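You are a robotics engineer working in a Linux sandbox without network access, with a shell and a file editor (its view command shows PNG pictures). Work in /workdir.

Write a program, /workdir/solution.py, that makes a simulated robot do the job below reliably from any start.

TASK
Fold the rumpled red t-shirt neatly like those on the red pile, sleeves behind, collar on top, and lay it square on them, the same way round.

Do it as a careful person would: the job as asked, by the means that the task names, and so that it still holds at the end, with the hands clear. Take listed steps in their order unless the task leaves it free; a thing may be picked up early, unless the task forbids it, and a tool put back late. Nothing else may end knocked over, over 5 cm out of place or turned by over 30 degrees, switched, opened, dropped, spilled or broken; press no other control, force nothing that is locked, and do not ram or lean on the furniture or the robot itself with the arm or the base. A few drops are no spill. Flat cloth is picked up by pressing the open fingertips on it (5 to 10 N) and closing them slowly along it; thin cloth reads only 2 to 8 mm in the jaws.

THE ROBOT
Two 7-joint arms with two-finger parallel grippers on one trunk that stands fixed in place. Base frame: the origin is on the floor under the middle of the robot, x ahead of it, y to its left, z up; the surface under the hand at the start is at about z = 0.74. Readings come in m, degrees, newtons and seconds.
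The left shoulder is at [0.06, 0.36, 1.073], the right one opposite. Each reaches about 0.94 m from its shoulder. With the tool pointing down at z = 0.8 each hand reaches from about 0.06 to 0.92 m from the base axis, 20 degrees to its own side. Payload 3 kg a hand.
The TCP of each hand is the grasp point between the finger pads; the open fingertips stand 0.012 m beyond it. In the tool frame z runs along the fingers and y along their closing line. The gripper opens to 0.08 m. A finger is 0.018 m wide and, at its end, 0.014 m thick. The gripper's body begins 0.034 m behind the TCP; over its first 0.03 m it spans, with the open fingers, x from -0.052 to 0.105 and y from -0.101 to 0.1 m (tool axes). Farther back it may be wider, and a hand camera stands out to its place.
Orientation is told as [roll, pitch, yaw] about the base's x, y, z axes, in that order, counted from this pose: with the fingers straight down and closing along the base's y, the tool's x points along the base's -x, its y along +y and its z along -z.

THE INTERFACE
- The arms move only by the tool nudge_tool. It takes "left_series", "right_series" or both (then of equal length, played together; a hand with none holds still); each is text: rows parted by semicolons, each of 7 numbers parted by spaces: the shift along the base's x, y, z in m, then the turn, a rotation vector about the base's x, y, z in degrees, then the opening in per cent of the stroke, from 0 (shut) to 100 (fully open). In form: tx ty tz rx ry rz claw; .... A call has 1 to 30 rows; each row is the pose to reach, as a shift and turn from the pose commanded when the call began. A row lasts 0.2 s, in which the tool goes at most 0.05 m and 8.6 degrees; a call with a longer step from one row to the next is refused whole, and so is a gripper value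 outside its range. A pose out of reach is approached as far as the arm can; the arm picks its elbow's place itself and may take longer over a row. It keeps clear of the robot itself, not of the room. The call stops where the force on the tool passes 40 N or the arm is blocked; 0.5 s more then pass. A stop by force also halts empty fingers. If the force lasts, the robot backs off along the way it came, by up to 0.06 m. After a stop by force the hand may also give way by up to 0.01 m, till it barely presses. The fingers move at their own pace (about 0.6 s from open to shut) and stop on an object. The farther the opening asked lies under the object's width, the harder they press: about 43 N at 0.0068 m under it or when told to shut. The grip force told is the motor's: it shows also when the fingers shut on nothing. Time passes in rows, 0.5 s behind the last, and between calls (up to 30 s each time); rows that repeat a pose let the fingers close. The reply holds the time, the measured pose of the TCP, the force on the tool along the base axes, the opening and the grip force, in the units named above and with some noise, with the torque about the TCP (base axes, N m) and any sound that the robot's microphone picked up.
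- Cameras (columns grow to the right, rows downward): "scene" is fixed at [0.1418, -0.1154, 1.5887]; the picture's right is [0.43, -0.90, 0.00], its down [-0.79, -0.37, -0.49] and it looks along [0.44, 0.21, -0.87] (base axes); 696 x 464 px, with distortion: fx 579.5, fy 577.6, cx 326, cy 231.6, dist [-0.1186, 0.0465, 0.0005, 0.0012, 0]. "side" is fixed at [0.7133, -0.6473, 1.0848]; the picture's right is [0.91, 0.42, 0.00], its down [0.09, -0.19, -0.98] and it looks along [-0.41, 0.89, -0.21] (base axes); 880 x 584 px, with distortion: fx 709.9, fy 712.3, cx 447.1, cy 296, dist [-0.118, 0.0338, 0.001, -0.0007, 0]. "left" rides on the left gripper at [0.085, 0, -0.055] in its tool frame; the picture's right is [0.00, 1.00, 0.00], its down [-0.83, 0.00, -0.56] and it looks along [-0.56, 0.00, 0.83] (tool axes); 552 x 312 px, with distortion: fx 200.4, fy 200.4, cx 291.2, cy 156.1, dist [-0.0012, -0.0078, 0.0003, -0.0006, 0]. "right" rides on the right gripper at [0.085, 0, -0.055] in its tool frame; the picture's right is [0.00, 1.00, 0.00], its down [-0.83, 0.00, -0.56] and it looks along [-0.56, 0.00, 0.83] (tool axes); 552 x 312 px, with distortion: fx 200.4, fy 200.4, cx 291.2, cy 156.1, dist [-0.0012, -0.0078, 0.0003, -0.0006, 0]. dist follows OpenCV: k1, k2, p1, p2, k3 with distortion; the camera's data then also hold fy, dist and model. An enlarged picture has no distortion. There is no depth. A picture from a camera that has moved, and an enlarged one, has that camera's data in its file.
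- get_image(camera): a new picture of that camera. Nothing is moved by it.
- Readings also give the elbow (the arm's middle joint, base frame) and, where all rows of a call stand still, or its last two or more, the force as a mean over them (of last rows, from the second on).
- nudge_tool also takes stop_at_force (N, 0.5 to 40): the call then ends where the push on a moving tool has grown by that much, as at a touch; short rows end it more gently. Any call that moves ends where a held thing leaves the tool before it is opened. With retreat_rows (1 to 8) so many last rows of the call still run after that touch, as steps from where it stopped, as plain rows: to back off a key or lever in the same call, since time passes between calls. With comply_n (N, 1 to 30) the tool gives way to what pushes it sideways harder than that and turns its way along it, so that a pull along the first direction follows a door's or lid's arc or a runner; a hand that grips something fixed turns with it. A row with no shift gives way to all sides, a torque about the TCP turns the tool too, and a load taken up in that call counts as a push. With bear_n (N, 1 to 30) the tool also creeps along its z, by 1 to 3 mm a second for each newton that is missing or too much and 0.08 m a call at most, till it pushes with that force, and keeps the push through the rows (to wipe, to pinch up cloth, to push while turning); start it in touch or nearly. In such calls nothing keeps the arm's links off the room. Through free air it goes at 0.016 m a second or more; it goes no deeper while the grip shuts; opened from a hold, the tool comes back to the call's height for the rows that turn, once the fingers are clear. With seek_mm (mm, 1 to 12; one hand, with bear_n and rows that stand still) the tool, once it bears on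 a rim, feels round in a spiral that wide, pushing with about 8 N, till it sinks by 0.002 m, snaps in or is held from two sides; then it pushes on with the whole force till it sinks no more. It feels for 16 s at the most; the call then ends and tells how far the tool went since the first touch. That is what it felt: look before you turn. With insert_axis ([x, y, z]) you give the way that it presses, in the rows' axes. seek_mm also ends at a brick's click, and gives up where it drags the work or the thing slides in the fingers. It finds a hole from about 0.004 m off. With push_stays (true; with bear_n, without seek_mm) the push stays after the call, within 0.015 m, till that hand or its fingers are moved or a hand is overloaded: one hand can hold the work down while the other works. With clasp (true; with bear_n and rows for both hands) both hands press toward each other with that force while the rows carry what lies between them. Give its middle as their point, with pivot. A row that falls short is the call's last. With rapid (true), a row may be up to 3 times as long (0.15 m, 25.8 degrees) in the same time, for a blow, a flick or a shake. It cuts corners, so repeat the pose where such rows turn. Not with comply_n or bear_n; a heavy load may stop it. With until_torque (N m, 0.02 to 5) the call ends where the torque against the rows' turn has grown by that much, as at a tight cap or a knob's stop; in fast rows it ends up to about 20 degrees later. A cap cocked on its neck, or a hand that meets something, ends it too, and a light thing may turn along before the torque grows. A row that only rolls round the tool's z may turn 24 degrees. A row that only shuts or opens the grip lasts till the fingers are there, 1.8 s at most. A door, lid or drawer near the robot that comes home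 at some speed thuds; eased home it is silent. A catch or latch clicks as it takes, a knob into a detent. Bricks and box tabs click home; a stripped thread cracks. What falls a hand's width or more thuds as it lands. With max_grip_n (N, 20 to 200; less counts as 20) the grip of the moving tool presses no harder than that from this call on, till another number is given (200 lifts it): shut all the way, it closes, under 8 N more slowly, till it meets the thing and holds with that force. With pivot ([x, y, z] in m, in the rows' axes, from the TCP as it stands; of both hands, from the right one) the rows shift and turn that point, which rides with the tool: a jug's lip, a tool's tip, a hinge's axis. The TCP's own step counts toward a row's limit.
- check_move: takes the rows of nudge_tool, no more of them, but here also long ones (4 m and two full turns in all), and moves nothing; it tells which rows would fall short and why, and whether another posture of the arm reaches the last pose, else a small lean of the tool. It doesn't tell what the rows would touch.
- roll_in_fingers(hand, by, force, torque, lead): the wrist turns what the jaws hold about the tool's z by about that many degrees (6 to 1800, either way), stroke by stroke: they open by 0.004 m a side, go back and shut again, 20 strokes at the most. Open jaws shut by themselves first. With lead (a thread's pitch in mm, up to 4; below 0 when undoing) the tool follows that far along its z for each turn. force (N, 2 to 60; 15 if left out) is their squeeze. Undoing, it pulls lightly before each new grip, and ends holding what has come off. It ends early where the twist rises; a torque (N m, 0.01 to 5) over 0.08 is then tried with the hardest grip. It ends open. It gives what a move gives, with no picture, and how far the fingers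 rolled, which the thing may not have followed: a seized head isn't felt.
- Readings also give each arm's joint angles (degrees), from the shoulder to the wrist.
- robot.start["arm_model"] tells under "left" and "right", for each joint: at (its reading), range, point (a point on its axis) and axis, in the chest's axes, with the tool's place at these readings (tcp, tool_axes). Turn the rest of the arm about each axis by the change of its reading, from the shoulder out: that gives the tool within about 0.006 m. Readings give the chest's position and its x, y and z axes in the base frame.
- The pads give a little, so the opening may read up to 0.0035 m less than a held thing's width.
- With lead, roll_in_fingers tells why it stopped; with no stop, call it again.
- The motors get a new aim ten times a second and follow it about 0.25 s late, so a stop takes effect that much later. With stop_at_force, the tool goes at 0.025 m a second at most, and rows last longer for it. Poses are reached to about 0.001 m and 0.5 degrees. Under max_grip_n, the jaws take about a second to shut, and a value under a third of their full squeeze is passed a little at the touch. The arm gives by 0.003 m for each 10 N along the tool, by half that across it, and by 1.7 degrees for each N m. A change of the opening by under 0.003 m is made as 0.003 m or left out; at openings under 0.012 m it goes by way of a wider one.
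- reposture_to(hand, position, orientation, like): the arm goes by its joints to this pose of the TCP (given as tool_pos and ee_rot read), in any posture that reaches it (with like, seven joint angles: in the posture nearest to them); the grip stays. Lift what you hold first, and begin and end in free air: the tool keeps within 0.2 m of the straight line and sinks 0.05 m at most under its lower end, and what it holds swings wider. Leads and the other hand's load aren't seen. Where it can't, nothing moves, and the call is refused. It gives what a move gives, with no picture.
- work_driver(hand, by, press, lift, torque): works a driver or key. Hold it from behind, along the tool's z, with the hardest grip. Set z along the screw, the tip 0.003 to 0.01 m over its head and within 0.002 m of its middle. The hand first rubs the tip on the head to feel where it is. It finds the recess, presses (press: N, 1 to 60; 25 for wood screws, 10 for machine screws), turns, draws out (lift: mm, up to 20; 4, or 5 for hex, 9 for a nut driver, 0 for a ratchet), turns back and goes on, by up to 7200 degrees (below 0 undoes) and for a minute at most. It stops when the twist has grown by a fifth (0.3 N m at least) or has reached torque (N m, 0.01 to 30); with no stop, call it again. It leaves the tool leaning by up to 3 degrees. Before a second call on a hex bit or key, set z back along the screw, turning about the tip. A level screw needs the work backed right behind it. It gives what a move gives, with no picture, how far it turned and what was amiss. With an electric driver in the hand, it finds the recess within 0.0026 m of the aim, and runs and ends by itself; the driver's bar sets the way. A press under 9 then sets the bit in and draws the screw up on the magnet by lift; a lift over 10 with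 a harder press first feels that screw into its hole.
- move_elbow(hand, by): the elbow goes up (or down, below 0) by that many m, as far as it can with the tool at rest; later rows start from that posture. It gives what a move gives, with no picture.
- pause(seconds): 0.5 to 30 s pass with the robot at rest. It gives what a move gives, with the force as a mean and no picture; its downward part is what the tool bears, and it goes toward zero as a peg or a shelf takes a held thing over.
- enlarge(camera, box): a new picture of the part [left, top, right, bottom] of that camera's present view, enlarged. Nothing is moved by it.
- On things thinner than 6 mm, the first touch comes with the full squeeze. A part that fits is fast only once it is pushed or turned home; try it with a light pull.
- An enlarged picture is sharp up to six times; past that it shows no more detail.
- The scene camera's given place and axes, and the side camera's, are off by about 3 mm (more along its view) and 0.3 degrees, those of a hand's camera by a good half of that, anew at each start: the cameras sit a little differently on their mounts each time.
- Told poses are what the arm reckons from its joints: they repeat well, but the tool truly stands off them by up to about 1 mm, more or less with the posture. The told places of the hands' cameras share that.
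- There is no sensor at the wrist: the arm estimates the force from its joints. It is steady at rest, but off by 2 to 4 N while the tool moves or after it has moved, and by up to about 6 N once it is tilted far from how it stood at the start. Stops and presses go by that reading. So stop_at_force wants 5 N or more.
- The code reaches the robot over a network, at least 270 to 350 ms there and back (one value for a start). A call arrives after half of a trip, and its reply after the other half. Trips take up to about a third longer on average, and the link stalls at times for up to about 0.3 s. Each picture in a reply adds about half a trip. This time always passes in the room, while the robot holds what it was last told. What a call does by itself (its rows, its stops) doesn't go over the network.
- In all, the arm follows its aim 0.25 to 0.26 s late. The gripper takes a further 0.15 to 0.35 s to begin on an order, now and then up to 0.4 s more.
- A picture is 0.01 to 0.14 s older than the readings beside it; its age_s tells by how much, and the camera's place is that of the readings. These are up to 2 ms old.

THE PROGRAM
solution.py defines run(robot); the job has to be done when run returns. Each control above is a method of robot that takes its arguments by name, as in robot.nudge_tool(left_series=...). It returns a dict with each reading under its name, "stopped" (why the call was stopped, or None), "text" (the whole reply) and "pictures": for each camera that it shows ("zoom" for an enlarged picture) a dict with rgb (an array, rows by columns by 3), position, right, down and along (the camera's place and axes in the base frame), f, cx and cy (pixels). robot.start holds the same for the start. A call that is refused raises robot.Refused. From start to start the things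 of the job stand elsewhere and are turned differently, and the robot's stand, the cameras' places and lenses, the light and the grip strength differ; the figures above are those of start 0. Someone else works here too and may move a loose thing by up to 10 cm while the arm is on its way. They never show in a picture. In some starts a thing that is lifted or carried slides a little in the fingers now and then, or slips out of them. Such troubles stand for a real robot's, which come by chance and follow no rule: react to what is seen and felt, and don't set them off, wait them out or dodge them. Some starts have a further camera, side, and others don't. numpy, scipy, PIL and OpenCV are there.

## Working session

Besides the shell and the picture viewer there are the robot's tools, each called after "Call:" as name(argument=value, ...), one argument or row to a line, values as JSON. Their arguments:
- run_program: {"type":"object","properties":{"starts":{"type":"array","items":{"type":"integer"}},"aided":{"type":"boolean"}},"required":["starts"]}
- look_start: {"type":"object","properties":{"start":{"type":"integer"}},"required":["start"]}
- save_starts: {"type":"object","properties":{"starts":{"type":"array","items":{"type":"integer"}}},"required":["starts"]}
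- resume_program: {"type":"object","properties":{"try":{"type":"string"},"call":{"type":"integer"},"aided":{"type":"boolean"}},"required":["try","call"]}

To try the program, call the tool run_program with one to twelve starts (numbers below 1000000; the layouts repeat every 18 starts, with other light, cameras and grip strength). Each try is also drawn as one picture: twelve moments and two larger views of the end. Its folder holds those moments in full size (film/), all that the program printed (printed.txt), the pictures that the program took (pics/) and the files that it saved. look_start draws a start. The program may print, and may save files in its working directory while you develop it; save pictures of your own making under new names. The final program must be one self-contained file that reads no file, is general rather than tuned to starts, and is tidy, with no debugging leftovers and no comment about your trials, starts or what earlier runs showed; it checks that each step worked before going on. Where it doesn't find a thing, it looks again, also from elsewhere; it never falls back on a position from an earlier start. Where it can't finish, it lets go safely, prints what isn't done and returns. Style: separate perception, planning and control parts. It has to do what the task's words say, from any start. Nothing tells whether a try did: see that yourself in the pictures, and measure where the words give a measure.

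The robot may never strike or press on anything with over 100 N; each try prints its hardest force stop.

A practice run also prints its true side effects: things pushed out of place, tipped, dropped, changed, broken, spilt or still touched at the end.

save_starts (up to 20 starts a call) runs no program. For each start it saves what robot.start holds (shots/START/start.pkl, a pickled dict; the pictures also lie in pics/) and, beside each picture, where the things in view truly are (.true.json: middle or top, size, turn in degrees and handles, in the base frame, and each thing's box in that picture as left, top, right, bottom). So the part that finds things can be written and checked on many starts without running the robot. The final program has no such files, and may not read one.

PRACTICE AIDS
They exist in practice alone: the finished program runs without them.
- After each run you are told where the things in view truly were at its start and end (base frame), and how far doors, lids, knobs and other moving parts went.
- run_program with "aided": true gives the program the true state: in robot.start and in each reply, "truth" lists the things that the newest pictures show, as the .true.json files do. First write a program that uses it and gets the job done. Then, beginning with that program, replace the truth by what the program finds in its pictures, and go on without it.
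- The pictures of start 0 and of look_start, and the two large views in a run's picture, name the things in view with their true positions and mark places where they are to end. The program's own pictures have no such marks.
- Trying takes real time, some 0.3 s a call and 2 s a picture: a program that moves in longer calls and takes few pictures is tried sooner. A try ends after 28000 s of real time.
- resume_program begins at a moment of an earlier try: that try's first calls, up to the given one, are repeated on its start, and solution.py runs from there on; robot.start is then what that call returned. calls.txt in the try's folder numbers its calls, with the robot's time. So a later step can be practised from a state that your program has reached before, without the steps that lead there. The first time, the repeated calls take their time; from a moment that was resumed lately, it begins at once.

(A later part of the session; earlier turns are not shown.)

Call:
run_program(
  starts=[218,219,222,223,224,225,226,228,229,231,232,241],
)

```text
start 218: the program ran to its end; ended at 270 s after 136 calls; force stops 0; side effects: none; picture: runs/033_start218/film.png
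truly, at the start (base frame, m): red t-shirt middle [0.566, -0.026, 0.756], its own corners (two of the hem, then the upper outer ends) [[0.521, -0.102, 0.742], [0.709, -0.089, 0.752], [0.648, -0.003, 0.749], [0.54, 0.083, 0.741]], the middle of its top edge [0.662, -0.03, 0.747], 36% lying open; folded red t-shirt middle [0.608, 0.283, 0.77], turned -114.0 degrees; folded red t-shirt middle [0.611, 0.285, 0.75], turned -116.0 degrees; red clamp bar middle [0.522, -0.497, 0.758], turned 0.0 degrees; bar rest middle [0.522, -0.525, 0.746], turned -90.0 degrees; cork strip middle [0.522, -0.553, 0.755], turned 0.0 degrees
truly, at the end (base frame, m): red t-shirt middle [0.6, 0.281, 0.792], its own corners (two of the hem, then the upper outer ends) [[0.712, 0.266, 0.786], [0.682, 0.197, 0.789], [0.606, 0.297, 0.8], [0.573, 0.28, 0.785]], the middle of its top edge [0.671, 0.247, 0.786], 31% lying open; folded red t-shirt middle [0.608, 0.283, 0.77], turned -114.0 degrees

start 219: the program ran to its end; ended at 380 s after 214 calls; force stops 0; side effects: none; picture: runs/033_start219/film.png
truly, at the start (base frame, m): red t-shirt middle [0.498, -0.024, 0.756], its own corners (two of the hem, then the upper outer ends) [[0.416, -0.06, 0.742], [0.577, -0.159, 0.752], [0.577, -0.053, 0.749], [0.54, 0.08, 0.741]], the middle of its top edge [0.573, -0.083, 0.747], 36% lying open; folded red t-shirt middle [0.416, 0.387, 0.77], turned -91.0 degrees; red clamp bar middle [0.472, -0.447, 0.758], turned 0.0 degrees; folded red t-shirt middle [0.422, 0.392, 0.75], turned -93.0 degrees; bar rest middle [0.472, -0.475, 0.746], turned -90.0 degrees; cork strip middle [0.472, -0.503, 0.755], turned 0.0 degrees
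truly, at the end (base frame, m): red t-shirt middle [0.421, 0.397, 0.792], its own corners (two of the hem, then the upper outer ends) [[0.508, 0.448, 0.787], [0.515, 0.369, 0.794], [0.42, 0.44, 0.799], [0.436, 0.43, 0.788]], the middle of its top edge [0.506, 0.409, 0.788], 29% lying open; folded red t-shirt middle [0.416, 0.387, 0.77], turned -91.0 degrees; folded red t-shirt middle [0.422, 0.392, 0.75], turned -93.0 degrees; red clamp bar middle [0.472, -0.447, 0.758], turned 0.0 degrees; bar rest middle [0.472, -0.475, 0.746], turned -90.0 degrees; cork strip middle [0.472, -0.503, 0.755], turned 0.0 degrees
the left hand holds no cloth
the left hand holds no cloth
the left hand holds no cloth
the left hand holds no cloth
the left hand holds no cloth

start 222: the program ran to its end; ended at 345 s after 174 calls; force stops 0; side effects: none; picture: runs/033_start222/film.png
truly, at the start (base frame, m): red t-shirt middle [0.509, -0.001, 0.756], its own corners (two of the hem, then the upper outer ends) [[0.451, -0.068, 0.742], [0.639, -0.089, 0.752], [0.593, 0.006, 0.749], [0.503, 0.111, 0.741]], the middle of its top edge [0.602, -0.022, 0.747], 37% lying open; folded red t-shirt middle [0.554, 0.352, 0.77], turned -59.0 degrees; folded red t-shirt middle [0.554, 0.358, 0.75], turned -61.0 degrees; red clamp bar middle [0.472, -0.447, 0.758], turned 0.0 degrees; bar rest middle [0.472, -0.475, 0.746], turned -90.0 degrees; cork strip middle [0.472, -0.503, 0.755], turned 0.0 degrees
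truly, at the end (base frame, m): red t-shirt middle [0.557, 0.358, 0.793], its own corners (two of the hem, then the upper outer ends) [[0.625, 0.42, 0.787], [0.657, 0.379, 0.79], [0.545, 0.379, 0.802], [0.583, 0.349, 0.785]], the middle of its top edge [0.627, 0.406, 0.787], 27% lying open; folded red t-shirt middle [0.543, 0.354, 0.77], turned -57.0 degrees; red clamp bar middle [0.472, -0.447, 0.758], turned 0.0 degrees; folded red t-shirt middle [0.553, 0.358, 0.75], turned -61.0 degrees; bar rest middle [0.472, -0.475, 0.746], turned -90.0 degrees; cork strip middle [0.472, -0.503, 0.755], turned 0.0 degrees
the right hand holds no cloth
the right hand holds no cloth

start 223: the program ran to its end; ended at 270 s after 124 calls; force stops 0; side effects: none; picture: runs/033_start223/film.png
truly, at the start (base frame, m): red t-shirt middle [0.682, 0.0, 0.756], its own corners (two of the hem, then the upper outer ends) [[0.611, -0.052, 0.742], [0.79, -0.113, 0.752], [0.766, -0.01, 0.749], [0.7, 0.111, 0.741]], the middle of its top edge [0.769, -0.04, 0.747], 36% lying open; folded red t-shirt middle [0.777, 0.395, 0.77], turned -74.0 degrees; folded red t-shirt middle [0.781, 0.405, 0.75], turned -76.0 degrees; red clamp bar middle [0.672, -0.447, 0.758], turned 0.0 degrees; bar rest middle [0.672, -0.475, 0.746], turned -90.0 degrees
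truly, at the end (base frame, m): red t-shirt middle [0.79, 0.419, 0.793], its own corners (two of the hem, then the upper outer ends) [[0.856, 0.469, 0.794], [0.894, 0.409, 0.783], [0.798, 0.434, 0.794], [0.777, 0.421, 0.786]], the middle of its top edge [0.854, 0.48, 0.799], 30% lying open

start 224: the program ran to its end; ended at 312 s after 157 calls; force stops 0; side effects: none; picture: runs/033_start224/film.png
truly, at the start (base frame, m): red t-shirt middle [0.543, 0.038, 0.756], its own corners (two of the hem, then the upper outer ends) [[0.457, 0.015, 0.742], [0.601, -0.107, 0.752], [0.617, -0.003, 0.749], [0.601, 0.134, 0.741]], the middle of its top edge [0.608, -0.031, 0.747], 37% lying open; folded red t-shirt middle [0.467, 0.285, 0.77], turned -79.0 degrees; folded red t-shirt middle [0.472, 0.295, 0.75], turned -82.0 degrees; red clamp bar middle [0.472, -0.447, 0.758], turned 0.0 degrees; bar rest middle [0.472, -0.475, 0.746], turned -90.0 degrees; cork strip middle [0.472, -0.503, 0.755], turned 0.0 degrees
truly, at the end (base frame, m): red t-shirt middle [0.465, 0.301, 0.794], its own corners (two of the hem, then the upper outer ends) [[0.537, 0.344, 0.795], [0.553, 0.288, 0.789], [0.47, 0.312, 0.811], [0.431, 0.334, 0.796]], the middle of its top edge [0.552, 0.337, 0.801], 27% lying open; folded red t-shirt middle [0.465, 0.286, 0.77], turned -78.0 degrees; folded red t-shirt middle [0.47, 0.295, 0.75], turned -81.0 degrees; red clamp bar middle [0.472, -0.447, 0.758], turned 0.0 degrees; bar rest middle [0.472, -0.475, 0.746], turned -90.0 degrees; cork strip middle [0.472, -0.503, 0.755], turned 0.0 degrees
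the left hand holds no cloth

start 225: the program ran to its end; ended at 286 s after 136 calls; force stops 0; side effects: none; picture: runs/033_start225/film.png
truly, at the start (base frame, m): red t-shirt middle [0.552, 0.112, 0.756], its own corners (two of the hem, then the upper outer ends) [[0.492, 0.046, 0.742], [0.679, 0.02, 0.752], [0.637, 0.117, 0.749], [0.549, 0.224, 0.741]], the middle of its top edge [0.645, 0.088, 0.747], 36% lying open; folded red t-shirt middle [0.653, 0.429, 0.77], turned -60.0 degrees; folded red t-shirt middle [0.654, 0.436, 0.75], turned -63.0 degrees; red clamp bar middle [0.572, -0.347, 0.758], turned 0.0 degrees; bar rest middle [0.572, -0.375, 0.746], turned -90.0 degrees; cork strip middle [0.572, -0.403, 0.755], turned 0.0 degrees
truly, at the end (base frame, m): red t-shirt middle [0.648, 0.446, 0.792], its own corners (two of the hem, then the upper outer ends) [[0.7, 0.523, 0.787], [0.721, 0.491, 0.79], [0.652, 0.446, 0.79], [0.678, 0.419, 0.791]], the middle of its top edge [0.715, 0.508, 0.794], 29% lying open; red clamp bar middle [0.572, -0.347, 0.758], turned 0.0 degrees; cork strip middle [0.572, -0.403, 0.755], turned 0.0 degrees; bar rest middle [0.572, -0.375, 0.746], turned -90.0 degrees

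start 226: the program ran to its end; ended at 265 s after 138 calls; force stops 0; side effects: none; picture: runs/033_start226/film.png
truly, at the start (base frame, m): red t-shirt middle [0.568, -0.011, 0.756], its own corners (two of the hem, then the upper outer ends) [[0.495, -0.062, 0.742], [0.673, -0.126, 0.752], [0.651, -0.023, 0.749], [0.588, 0.099, 0.741]], the middle of its top edge [0.653, -0.053, 0.747], 37% lying open; folded red t-shirt middle [0.497, 0.392, 0.77], turned -96.0 degrees; folded red t-shirt middle [0.502, 0.396, 0.75], turned -98.0 degrees; red clamp bar middle [0.572, -0.447, 0.758], turned 0.0 degrees; bar rest middle [0.572, -0.475, 0.746], turned -90.0 degrees; cork strip middle [0.572, -0.503, 0.755], turned 0.0 degrees
truly, at the end (base frame, m): red t-shirt middle [0.492, 0.406, 0.794], its own corners (two of the hem, then the upper outer ends) [[0.578, 0.411, 0.794], [0.576, 0.366, 0.792], [0.505, 0.436, 0.804], [0.462, 0.448, 0.798]], the middle of its top edge [0.58, 0.412, 0.798], 28% lying open; folded red t-shirt middle [0.497, 0.392, 0.77], turned -95.0 degrees; folded red t-shirt middle [0.502, 0.396, 0.75], turned -98.0 degrees; red clamp bar middle [0.572, -0.447, 0.758], turned 0.0 degrees
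the left hand holds no cloth

start 228: the program ran to its end; ended at 242 s after 121 calls; force stops 0; side effects: none; picture: runs/033_start228/film.png
truly, at the start (base frame, m): red t-shirt middle [0.516, 0.021, 0.756], its own corners (two of the hem, then the upper outer ends) [[0.434, -0.015, 0.742], [0.595, -0.114, 0.752], [0.595, -0.009, 0.749], [0.559, 0.124, 0.741]], the middle of its top edge [0.591, -0.038, 0.747], 36% lying open; folded red t-shirt middle [0.458, 0.425, 0.77], turned -95.0 degrees; folded red t-shirt middle [0.464, 0.429, 0.75], turned -97.0 degrees; red clamp bar middle [0.472, -0.397, 0.758], turned 0.0 degrees
truly, at the end (base frame, m): red t-shirt middle [0.456, 0.418, 0.793], its own corners (two of the hem, then the upper outer ends) [[0.548, 0.429, 0.788], [0.538, 0.365, 0.791], [0.46, 0.44, 0.802], [0.456, 0.47, 0.79]], the middle of its top edge [0.553, 0.406, 0.789], 28% lying open; folded red t-shirt middle [0.458, 0.425, 0.77], turned -95.0 degrees; red clamp bar middle [0.472, -0.397, 0.758], turned 0.0 degrees; folded red t-shirt middle [0.464, 0.429, 0.75], turned -97.0 degrees; cork strip middle [0.472, -0.453, 0.755], turned 0.0 degrees; bar rest middle [0.472, -0.425, 0.746], turned -90.0 degrees

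start 229: the program ran to its end; ended at 238 s after 119 calls; force stops 0; side effects: none; picture: runs/033_start229/film.png
truly, at the start (base frame, m): red t-shirt middle [0.604, -0.023, 0.756], its own corners (two of the hem, then the upper outer ends) [[0.527, -0.066, 0.742], [0.696, -0.149, 0.752], [0.686, -0.045, 0.749], [0.636, 0.084, 0.741]], the middle of its top edge [0.685, -0.074, 0.747], 36% lying open; folded red t-shirt middle [0.567, 0.385, 0.77], turned -63.0 degrees; red clamp bar middle [0.522, -0.447, 0.758], turned 0.0 degrees; folded red t-shirt middle [0.569, 0.393, 0.75], turned -65.0 degrees; bar rest middle [0.522, -0.475, 0.746], turned -90.0 degrees; cork strip middle [0.522, -0.503, 0.755], turned 0.0 degrees
truly, at the end (base frame, m): red t-shirt middle [0.565, 0.377, 0.793], its own corners (two of the hem, then the upper outer ends) [[0.631, 0.432, 0.793], [0.656, 0.38, 0.789], [0.561, 0.409, 0.794], [0.579, 0.357, 0.786]], the middle of its top edge [0.644, 0.418, 0.787], 28% lying open; folded red t-shirt middle [0.566, 0.385, 0.77], turned -62.0 degrees; red clamp bar middle [0.522, -0.447, 0.758], turned 0.0 degrees; folded red t-shirt middle [0.569, 0.393, 0.75], turned -65.0 degrees

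start 231: the program ran to its end; ended at 259 s after 138 calls; force stops 0; side effects: none; picture: runs/033_start231/film.png
truly, at the start (base frame, m): red t-shirt middle [0.509, -0.037, 0.756], its own corners (two of the hem, then the upper outer ends) [[0.456, -0.108, 0.742], [0.644, -0.114, 0.752], [0.592, -0.023, 0.749], [0.494, 0.074, 0.741]], the middle of its top edge [0.603, -0.05, 0.747], 36% lying open; folded red t-shirt middle [0.41, 0.304, 0.77], turned -99.0 degrees; red clamp bar middle [0.472, -0.497, 0.758], turned 0.0 degrees; folded red t-shirt middle [0.415, 0.308, 0.75], turned -102.0 degrees; bar rest middle [0.472, -0.525, 0.746], turned -90.0 degrees; cork strip middle [0.472, -0.553, 0.755], turned 0.0 degrees
truly, at the end (base frame, m): red t-shirt middle [0.397, 0.305, 0.793], its own corners (two of the hem, then the upper outer ends) [[0.468, 0.329, 0.796], [0.469, 0.257, 0.789], [0.415, 0.326, 0.792], [0.409, 0.304, 0.786]], the middle of its top edge [0.493, 0.305, 0.786], 28% lying open; folded red t-shirt middle [0.41, 0.304, 0.77], turned -99.0 degrees; folded red t-shirt middle [0.415, 0.308, 0.75], turned -102.0 degrees; red clamp bar middle [0.472, -0.497, 0.758], turned 0.0 degrees; cork strip middle [0.472, -0.553, 0.755], turned 0.0 degrees; bar rest middle [0.472, -0.525, 0.746], turned -90.0 degrees
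a move was stopped: stopped in row 8 (left hand): the arm was blocked; the commanded pose is now the measured one
a move was stopped: stopped (left hand): the arm was blocked (forearm on something outside); the commanded pose is now the measured one
EXC AttributeError("'NoneType' object has no attribute 'area'")

start 232: the program ran to its end; ended at 402 s after 205 calls; force stops 0; side effects: tee pile was pushed out of place; picture: runs/033_start232/film.png
truly, at the start (base frame, m): red t-shirt middle [0.576, 0.01, 0.756], its own corners (two of the hem, then the upper outer ends) [[0.51, -0.049, 0.742], [0.693, -0.093, 0.752], [0.66, 0.007, 0.749], [0.584, 0.122, 0.741]], the middle of its top edge [0.666, -0.022, 0.747], 36% lying open; folded red t-shirt middle [0.462, 0.214, 0.77], turned -79.0 degrees; folded red t-shirt middle [0.466, 0.223, 0.75], turned -82.0 degrees; red clamp bar middle [0.522, -0.497, 0.758], turned 0.0 degrees; bar rest middle [0.522, -0.525, 0.746], turned -90.0 degrees
truly, at the end (base frame, m): red t-shirt middle [0.506, 0.295, 0.792], its own corners (two of the hem, then the upper outer ends) [[0.601, 0.325, 0.798], [0.593, 0.266, 0.789], [0.515, 0.332, 0.794], [0.529, 0.263, 0.79]], the middle of its top edge [0.595, 0.304, 0.789], 28% lying open; folded red t-shirt middle [0.506, 0.309, 0.77], turned -96.0 degrees; folded red t-shirt middle [0.486, 0.263, 0.75], turned -90.0 degrees
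the left hand holds no cloth
a move was stopped: stopped in row 4 (left hand): the arm was blocked; the commanded pose is now the measured one
a move was stopped: stopped (left hand): the arm was blocked (forearm on something outside); the commanded pose is now the measured one
a move fell short

start 241: the program ran to its end; ended at 193 s after 90 calls; force stops 0; side effects: none; picture: runs/033_start241/film.png
truly, at the start (base frame, m): red t-shirt middle [0.682, 0.0, 0.756], its own corners (two of the hem, then the upper outer ends) [[0.611, -0.053, 0.742], [0.79, -0.113, 0.752], [0.766, -0.011, 0.749], [0.7, 0.111, 0.741]], the middle of its top edge [0.769, -0.04, 0.747], 36% lying open; red clamp bar middle [0.672, -0.447, 0.758], turned 0.0 degrees; bar rest middle [0.672, -0.475, 0.746], turned -90.0 degrees; cork strip middle [0.672, -0.503, 0.755], turned 0.0 degrees; folded red t-shirt middle [0.777, 0.394, 0.77], turned -74.0 degrees
truly, at the end (base frame, m): red t-shirt middle [0.593, -0.065, 0.747], its own corners (two of the hem, then the upper outer ends) [[0.795, -0.095, 0.745], [0.683, -0.259, 0.742], [0.542, -0.118, 0.741], [0.621, 0.13, 0.747]], the middle of its top edge [0.45, 0.007, 0.732], 78% lying open
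EXC TypeError('Value after * must be an iterable, not NoneType')
```

```bash
cd /workdir && ls && wc -l src/* && cat src/a_head.py src/b_see.py
```

```text
bt.py
build.sh
dev
dry.py
fake.py
fk.sh
fv.py
kin.py
last.py
lg.sh
mont.py
ortho.py
ov.py
pics
pics.py
runs
seq.py
shots
solution.py
src
src_026
src_029
start0
sw.py
tp1.py
tp2.py
tt.py
tv.py
util.py
view
vv.py
   70 src/a_head.py
  332 src/b_see.py
  299 src/c_plan.py
  117 src/d_ctl.py
  160 src/e_job.py
  978 total
"""Fold a rumpled t-shirt and lay it on the pile of folded ones.

The shirt is hung up and laid out until it lies flat and face down. Its sides are then folded over its back, its
collar end over its hem, and the left hand carries the packet to the pile. A hand camera checks every step.

Lengths are in metres, angles in degrees, and places in the robot's base frame unless said otherwise.
"""
from collections import namedtuple
from contextlib import suppress
from itertools import permutations

import cv2
import numpy as np
from scipy import ndimage
from scipy.spatial import cKDTree
from scipy.spatial.transform import Rotation

TABLE_Z = 0.74
CLOTH_Z, PILE_Z = TABLE_Z + 0.005, TABLE_Z + 0.04
HANDS = ("left", "right")
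SIDE = {"left": 1, "right": -1}
OTHER = {"left": "right", "right": "left"}


# ---------------------------------------------------------------------------------------------------------------------
# Geometry
# ---------------------------------------------------------------------------------------------------------------------

def unit(angle):
    return np.array([np.cos(np.radians(angle)), np.sin(np.radians(angle))])


def heading(vector):
    return np.degrees(np.arctan2(vector[1], vector[0]))


def wrap(angle):
    return (angle + 180) % 360 - 180


def distance(a, b):
    return float(np.linalg.norm(np.subtract(a, b)))


def at(point, z):
    return np.array([point[0], point[1], z])


def sample(corners, step=0.004):
    """Evenly spaced points along a polyline."""
    corners = np.asarray(corners, float)
    along = np.r_[0, np.cumsum(np.linalg.norm(np.diff(corners, axis=0), axis=1))]
    marks = np.linspace(0, along[-1], max(2, round(along[-1] / step) + 1))
    return np.column_stack([np.interp(marks, along, column) for column in corners.T])


class Frame(namedtuple("Frame", "origin angle")):
    """A frame on the table: its first axis points along the angle, its second to the left of that."""

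    @property
    def axes(self):
        return np.array([unit(self.angle), unit(self.angle + 90)])

    def world(self, local):
        return self.origin + np.asarray(local, float) @ self.axes

    def local(self, world):
        return (np.asarray(world, float) - self.origin) @ self.axes.T


# ---------------------------------------------------------------------------------------------------------------------
# Perception
# ---------------------------------------------------------------------------------------------------------------------

# The flat shirt in its own frame: the origin lies between the two ends of the neck, the first axis points from the hem
# to the collar. Edges run anticlockwise.
LENGTH = 0.383
HALF_WIDTH = 0.143
# Where the shirt is held to hang: by the sleeves these stay spread, by the shoulders a pleat under the collar opens.
SLEEVE_HANGER, SHOULDER_HANGER = np.array([-0.058, 0.151]), np.array([-0.031, 0.107])
NECK_EDGE = [(-0.038, -0.124), (-0.013, -0.060), (0, -0.049), (-0.008, -0.028), (-0.011, 0),
             (-0.008, 0.028), (0, 0.049), (-0.013, 0.060), (-0.038, 0.124)]
TOP_EDGE = [(-0.112, -0.222), *NECK_EDGE, (-0.112, 0.222)]

# The logarithms of red, green and blue over green, in white light.
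CLOTH_HUE, TABLE_HUE = np.array([0.78, 0, -0.17]), np.array([-0.09, 0, -0.24])

Edge = namedtuple("Edge", "point outward")
Corner = namedtuple("Corner", "point along inward")
Top = namedtuple("Top", "frame hanger edges")
Body = namedtuple("Body", "frame folded straight smooth")
Packet = namedtuple("Packet", "frame length width overhang")
Site = namedtuple("Site", "near far right left")


def project(picture, points):
    """Pixels at which a picture shows the given points."""
    offset = points - np.asarray(picture["position"])
    depth = np.maximum(offset @ np.asarray(picture["along"]), 1e-3)
    x, y = offset @ np.asarray(picture["right"]) / depth, offset @ np.asarray(picture["down"]) / depth
    if picture.get("dist") is not None:
        k1, k2, p1, p2, k3 = picture["dist"]
        r2 = np.minimum(x * x + y * y, 3.0)
        gain = 1 + r2 * (k1 + r2 * (k2 + r2 * k3))
        x, y = x * gain + 2 * p1 * x * y + p2 * (r2 + 2 * x * x), y * gain + p1 * (r2 + 2 * y * y) + 2 * p2 * x * y
    return np.stack([picture["cx"] + picture["f"] * x, picture["cy"] + picture.get("fy", picture["f"]) * y], axis=-1)


class TopView:
    """A level plane seen from straight above, with masks of red cloth and bare table. Rows run along x, columns
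    along y. Where a picture shows neither cloth nor table, the next one fills in."""

    def __init__(self, pictures, z, low, high, cell=0.001):
        self.low, self.cell = np.asarray(low, float), cell
        x, y = np.meshgrid(*(np.arange(a, b, cell) for a, b in zip(low, high)), indexing="ij")
        plane = np.stack([x, y, np.full_like(x, z)], axis=-1)
        self.rgb = np.zeros(x.shape + (3,), np.float32)
        self.red, self.table = np.zeros(x.shape, bool), np.zeros(x.shape, bool)
        for picture in pictures:
            pixels = project(picture, plane).astype(np.float32)
            rgb = cv2.remap(np.asarray(picture["rgb"], np.float32), pixels, None, cv2.INTER_LINEAR)
            fresh = ~self.red & ~self.table & (rgb.sum(axis=2) > 0)
            rgb = self.balanced(rgb)
            red, table = self.classify(rgb)
            self.rgb[fresh] = rgb[fresh]
            self.red |= red & fresh
            self.table |= table & fresh

    @staticmethod
    def classify(rgb):
        r, g, b = np.moveaxis(cv2.GaussianBlur(rgb, (0, 0), 1.0), -1, 0)
        red = (r > 1.45 * g) & (g - b < 0.36 * (r - b)) & (r > 20)
        table = (g > r) & (g > 1.12 * b) & (g > 20)
        return red, table

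    def balanced(self, rgb):
        """Colours without the camera's cast, judged roughly by the cloth and then closely by the table."""
        chosen = ndimage.binary_opening(self.classify(rgb)[0], iterations=2)
        hue = np.log(cv2.GaussianBlur(rgb, (0, 0), 1.0) + 1)
        hue -= hue[..., 1:2].copy()
        cast = np.zeros(3)
        for usual in CLOTH_HUE, TABLE_HUE:
            if chosen.sum() > 100:
                cast = np.clip(np.median(hue[chosen], axis=0) - usual, -0.25, 0.25)
            chosen = np.all(np.abs(hue - cast - TABLE_HUE) < (0.15, 1, 0.05), axis=-1)
        return rgb * np.exp(-cast).astype(np.float32)

    def world(self, cells):
        return self.low + np.asarray(cells, float) * self.cell

    def read(self, layer, points):
        cells = np.moveaxis((np.asarray(points) - self.low) / self.cell, -1, 0)
        return ndimage.map_coordinates(np.asarray(layer, np.float32), cells.reshape(2, -1), order=1).reshape(cells.shape[1:])

    def differs(self, other):
        """Whether cloth lies where another view of the same plane shows table, or the other way round."""
        swapped = ndimage.binary_opening(self.red & other.table | self.table & other.red, iterations=2)
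        return swapped.sum() * self.cell ** 2 > 0.001

    def garments(self, least_area=0.012):
        pale = ~self.table & (self.rgb[..., 1] > 1.3 * np.median(self.rgb[self.red, 1] if self.red.any() else 0))
        cloth = self.red | pale & ndimage.binary_closing(self.red, iterations=round(0.006 / self.cell))
        labels, _ = ndimage.label(ndimage.binary_fill_holes(ndimage.binary_opening(cloth, iterations=2)))
        areas = np.bincount(labels.ravel()) * self.cell ** 2
        return [Garment(self, labels == k) for k in np.flatnonzero(areas > least_area) if k > 0]


def table_view(pictures):
    return TopView(pictures, CLOTH_Z, (0.15, -0.7), (1.1, 0.7), 0.0025)


class Garment:
    """One patch of red cloth in a top view. Its outline runs anticlockwise."""
    STEP = 0.002

    def __init__(self, view, mask):
        self.view, self.mask = view, mask
        self.area = mask.sum() * view.cell ** 2
        self.centre = view.world(np.argwhere(mask).mean(axis=0))
        contours, _ = cv2.findContours(mask.astype(np.uint8), cv2.RETR_EXTERNAL, cv2.CHAIN_APPROX_NONE)
        ring = view.world(max(contours, key=len)[:, 0, ::-1])
        if cv2.contourArea(ring.astype(np.float32), oriented=True) < 0:
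            ring = ring[::-1]
        ring = ndimage.gaussian_filter1d(ring, 1.5, axis=0, mode="wrap")
        self.outline = sample(np.vstack([ring, ring[:1]]), self.STEP)[:-1]
        tangents = self.shifted(0.006) - self.shifted(-0.006)
        self.normals = tangents[:, ::-1] * (1, -1) / np.maximum(np.linalg.norm(tangents, axis=1), 1e-6)[:, None]
        ahead, behind = self.shifted(0.016) - self.outline, self.outline - self.shifted(-0.016)
        self.turn = wrap(heading(ahead.T) - heading(behind.T))
        self.tree = cKDTree(self.outline)

    def shifted(self, way):
        return np.roll(self.outline, -round(way / self.STEP), axis=0)

    def stretch(self, index, start, end):
        """Indices of the outline from one way to another, counted from an index."""
        first, last = sorted((round(start / self.STEP), round(end / self.STEP)))
        return (index + np.arange(first, last + 1)) % len(self.outline)

    def edge_near(self, point):
        index = self.tree.query(point)[1]
        return Edge(self.outline[index], heading(self.normals[self.stretch(index, -0.008, 0.008)].mean(axis=0)))

    def print_points(self):
        """Where the pale print shows."""
        r, g, _ = np.moveaxis(cv2.GaussianBlur(self.view.rgb, (0, 0), 1.0), -1, 0)
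        inner = ndimage.binary_erosion(self.mask, iterations=round(0.006 / self.view.cell))
        pale = inner & (g > 0.62 * r) & (g > 1.45 * np.median(g[inner])) & ~self.view.table
        return self.view.world(np.argwhere(pale))

    def print_area(self):
        return len(self.print_points()) * self.view.cell ** 2

    def corners(self, least_turn=45):
        """Indices of the outline's sharp, convex corners."""
        peaks = self.turn == ndimage.maximum_filter1d(self.turn, 15, mode="wrap")
        return np.flatnonzero(peaks & (self.turn > least_turn))

    def corner(self, index, sense):
        """A corner with the edge that leaves it anticlockwise (sense 1) or clockwise (sense -1)."""
        along = heading(self.shifted(0.035 * sense)[index] - self.shifted(0.006 * sense)[index])
        return Corner(self.outline[index], along, along + 90 * sense)

    def stitching(self):
        """For each point of the outline, how clearly a dark line of stitches runs beside it."""
        depths = np.arange(0.004, 0.0225, 0.001)
        shade = self.view.read(self.view.rgb[..., 0], self.outline[:, None] - self.normals[:, None] * depths[:, None])
        shade = ndimage.gaussian_filter(np.log(shade + 5), (2.0, 0.7), mode=("wrap", "nearest"))
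        return (np.minimum(shade[:, :-8], shade[:, 8:]) - shade[:, 4:-4]).max(axis=1)

    def fit(self, edges, frames, keep=6):
        """Lay model edges on the outline, from several first guesses. Gives the best frame and its mean error."""
        parts = [sample(edge) for edge in edges]
        points = np.vstack(parts)
        normals = np.vstack([np.gradient(part, axis=0)[:, ::-1] * (1, -1) for part in parts])
        normals /= np.linalg.norm(normals, axis=1)[:, None]

        def match(frame):
            placed = frame.world(points)
            gaps, index = self.tree.query(placed)
            facing = np.sum(self.normals[index] * (normals @ frame.axes), axis=1) > 0.4
            return placed, index, np.where(facing, gaps, np.maximum(gaps, 0.012))

        def error(frame):
            return float(np.minimum(match(frame)[2], 0.015).mean())

        def refine(frame):
            for scale in np.repeat([0.02, 0.01, 0.005], 4):
                placed, index, gaps = match(frame)
                normal, arm = self.normals[index], placed - frame.origin
                slopes = np.column_stack([normal, arm[:, 0] * normal[:, 1] - arm[:, 1] * normal[:, 0]])
                weighted = slopes.T / (1 + (gaps / scale) ** 2) ** 2
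                offsets = np.sum((self.outline[index] - placed) * normal, axis=1)
                step = np.linalg.solve(weighted @ slopes + np.diag([0.1, 0.1, 0.001]), weighted @ offsets)
                frame = Frame(frame.origin + step[:2], wrap(frame.angle + np.degrees(step[2])))
            return frame

        best = min((refine(frame) for frame in sorted(frames, key=error)[:keep]), key=error)
        return best, error(best)

    def gaps(self, frame, edge):
        """How far the points of a model edge lie from the outline."""
        return self.tree.query(frame.world(sample(edge)))[0]

    def chords(self, way):
        """Frames on chords of the outline that span twice a way along it, pointing outward."""
        return [Frame((a + b) / 2, heading(a - b) - 90) for a, b in zip(self.shifted(way)[::3], self.shifted(-way)[::3])]


def body_edges(out):
    """The model's edges for a shirt whose sides lie so far out from its middle."""
    edges = {side: [(-0.19, side * out[side]), (-0.37, side * out[side])][::side] for side in (1, -1)}
    edges["neck"] = [point for point in NECK_EDGE if -out[-1] < point[1] < out[1]]
    edges["hem"] = [(-LENGTH, out[1] - 0.015), (-LENGTH, 0.015 - out[-1])]
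    return edges


def find_open_body(shirt):
    """A shirt that lies spread out, or None. It is straight where its edges are all in their places, and smooth where
    its sleeves and hem corners are out as well."""
    if shirt.area < 0.095:
        return None
    edges = body_edges({1: HALF_WIDTH, -1: HALF_WIDTH})
    from_hem = [Frame(hem.world((-LENGTH, 0)), hem.angle + 180) for hem in shirt.chords(HALF_WIDTH - 0.015)]
    frame, error = shirt.fit(edges.values(), shirt.chords(0.052) + from_hem)
    along, across = frame.local(shirt.outline).T
    sleeve = min((side * across[along > -0.2]).max(initial=0) for side in (1, -1))
    if error > 0.007 or sleeve < 0.165:
        return None
    straight = sleeve > 0.175 and max(shirt.gaps(frame, edge).mean() for edge in edges.values()) < 0.009
    corner = max(shirt.gaps(frame, [(-LENGTH + 0.07, side * HALF_WIDTH), (-LENGTH, side * HALF_WIDTH)]).max()
                 for side in (1, -1))
    return Body(frame, (), straight, straight and sleeve > 0.205 and corner < 0.015)


def find_folded_body(shirt, half_width, angle):
    """A shirt that lies at its full length along about an angle, with one or both sides folded in, or None."""
    guesses = [frame for frame in shirt.chords(0.052) if abs(wrap(frame.angle - angle)) < 45]
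    options = []
    for folded in [(1,), (-1,)] if shirt.area > 0.079 else [(1, -1)]:
        edges = body_edges({side: half_width if side in folded else HALF_WIDTH for side in (1, -1)})
        options.append((*shirt.fit(edges.values(), guesses), folded, edges))
    frame, error, folded, edges = min(options, key=lambda option: option[1])
    if len(folded) == 1:
        frame, _ = shirt.fit([edge for name, edge in edges.items() if name not in folded], [frame])
    strays = max((side * frame.local(shirt.outline)[:, 1]).max() for side in folded) - half_width
    return Body(frame, folded, True, True) if error < 0.0065 and strays < 0.03 else None


def find_top(shirt):
    """The edge from one sleeve's tip over the collar to the other's, where it lies open, or None."""
    model = sample(TOP_EDGE) @ (1, 1j)
    options = []
    for first, last in permutations(shirt.corners(35), 2):
        way = (last - first) % len(shirt.outline) * shirt.STEP
        if 0.42 < way < 0.58:
            edge = shirt.outline[shirt.stretch(first, 0, way)]
            top = edge[np.linspace(0, len(edge) - 1, len(model)).astype(int)] @ (1, 1j)
            turn = np.exp(1j * np.angle(np.vdot(model - model.mean(), top - top.mean())))
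            origin = top.mean() - model.mean() * turn
            frame = Frame(np.array([origin.real, origin.imag]), np.angle(turn, deg=True))
            options.append((np.abs(top - origin - model * turn).mean(), frame, edge))
    error, frame, edge = min(options, key=lambda option: option[0], default=(1, None, None))
    if error > 0.0165 or shirt.area < 0.079:
        return None
    inset = round(distance(SLEEVE_HANGER, TOP_EDGE[-1]) / shirt.STEP)
    return Top(frame, SLEEVE_HANGER, {-1: shirt.edge_near(edge[inset]), 1: shirt.edge_near(edge[-1 - inset])})


def top_of(shirt, frame):
    """The top edge of a shirt whose frame is known."""
    hanger = SLEEVE_HANGER if shirt.gaps(frame, NECK_EDGE).mean() < 0.007 else SHOULDER_HANGER
    return Top(frame, hanger, {side: shirt.edge_near(frame.world(hanger * (1, side))) for side in (1, -1)})


def corners_of_side(shirt, frame, side):
    """The tip of the sleeve and the hem corner on one side of a shirt whose frame is known."""
    corners = shirt.corners(35)
    nearest = [min(corners, key=lambda index: distance(shirt.outline[index], frame.world((along, side * across))))
               for along, across in (TOP_EDGE[-1], (-LENGTH, HALF_WIDTH))]
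    return [shirt.corner(index, side) for index in nearest]


def find_cuff_and_hem(shirt):
    """A corner of a cuff and one of the hem, each with the way in which its stitched edge leaves it.

    Both are stitched stretches of the outline between two corners: a cuff is short and straight, the hem long."""
    corners, stitched, count = shirt.corners(), np.clip(shirt.stitching() / 0.05, 0, 1), len(shirt.outline)
    cuffs, hems = [], []
    for first, last in zip(corners, np.roll(corners, -1)):
        way = (last - first) % count * shirt.STEP
        if way < 0.05:
            continue
        chord = distance(shirt.outline[first], shirt.outline[last])
        evidence = stitched[shirt.stretch(first, 0.01, way - 0.01)].mean()
        ends = [(first, 1), (last, -1)]
        if way > 0.12:
            hems.append((evidence * min(way, 0.25), ends))
        else:
            square = sum(min(shirt.turn[index], 80) for index, _ in ends) / 160
            cuffs.append((0.3 * evidence + square + 4 * chord / way - 15 * abs(chord - 0.088), ends))
    if not cuffs or not hems:
        return None
    cuff_ends, hem_ends = max(cuffs)[1], max(hems)[1]
    middle = np.mean([shirt.outline[index] for index, _ in cuff_ends], axis=0)
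    cuff = max(cuff_ends, key=lambda end: distance(shirt.outline[end[0]], shirt.shifted(-0.04 * end[1])[end[0]]))
    hem = min(hem_ends, key=lambda end: distance(shirt.outline[end[0]], middle))
    return shirt.corner(*cuff), shirt.corner(*hem)


def measure_packet(garment):
    """A folded shirt that lies print up: its frame (from the middle of the fold towards the collar) and size."""
    ink = garment.print_points()
    if len(ink) * garment.view.cell ** 2 < 0.0004:
        return None
    centre, _, angle = cv2.minAreaRect(garment.outline.astype(np.float32))
    angle = min(angle + np.arange(0, 360, 90), key=lambda a: unit(a) @ (ink.mean(axis=0) - centre))
    frame = Frame(np.array(centre), angle)
    for _ in range(3):
        local, facing = frame.local(garment.outline), wrap(heading(garment.normals.T) - frame.angle)
        left, right, fold = (np.abs(wrap(facing - side)) < 25 for side in (90, -90, 180))
        if min(left.sum(), right.sum(), fold.sum()) < 10:
            return None
        twist = np.median(np.r_[facing[left] - 90, facing[right] + 90, wrap(facing[fold] - 180)])
        high, low, back = np.median(local[left, 1]), np.median(local[right, 1]), np.median(local[fold, 0])
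        frame = Frame(frame.world((back, (high + low) / 2)), wrap(frame.angle + twist))
    local = frame.local(garment.outline)
    return Packet(frame, local[:, 0].max(), high - low, np.abs(local[:, 1]).max() - (high - low) / 2)


def find_site(view, shirt, pile):
    """The clear part of the table round the shirt."""
    clear = view.table | ndimage.binary_dilation(shirt.mask, iterations=round(0.012 / view.cell))
    x, y = (view.low[k] + view.cell * np.arange(clear.shape[k]) for k in (0, 1))
    rows = clear[:, np.abs(y - shirt.centre[1]) < 0.25].mean(axis=1) > 0.6
    near, far = x[rows][[0, -1]]
    band = ndimage.binary_closing(clear, iterations=2)[(x > near + 0.03) & (x < near + 0.45)]
    blocked = y[band.mean(axis=0) < 0.9]
    right = max(blocked[blocked < min(shirt.centre[1], 0) - 0.1], default=-0.4)
    return Site(near, far, right, pile.outline[:, 1].min())
```

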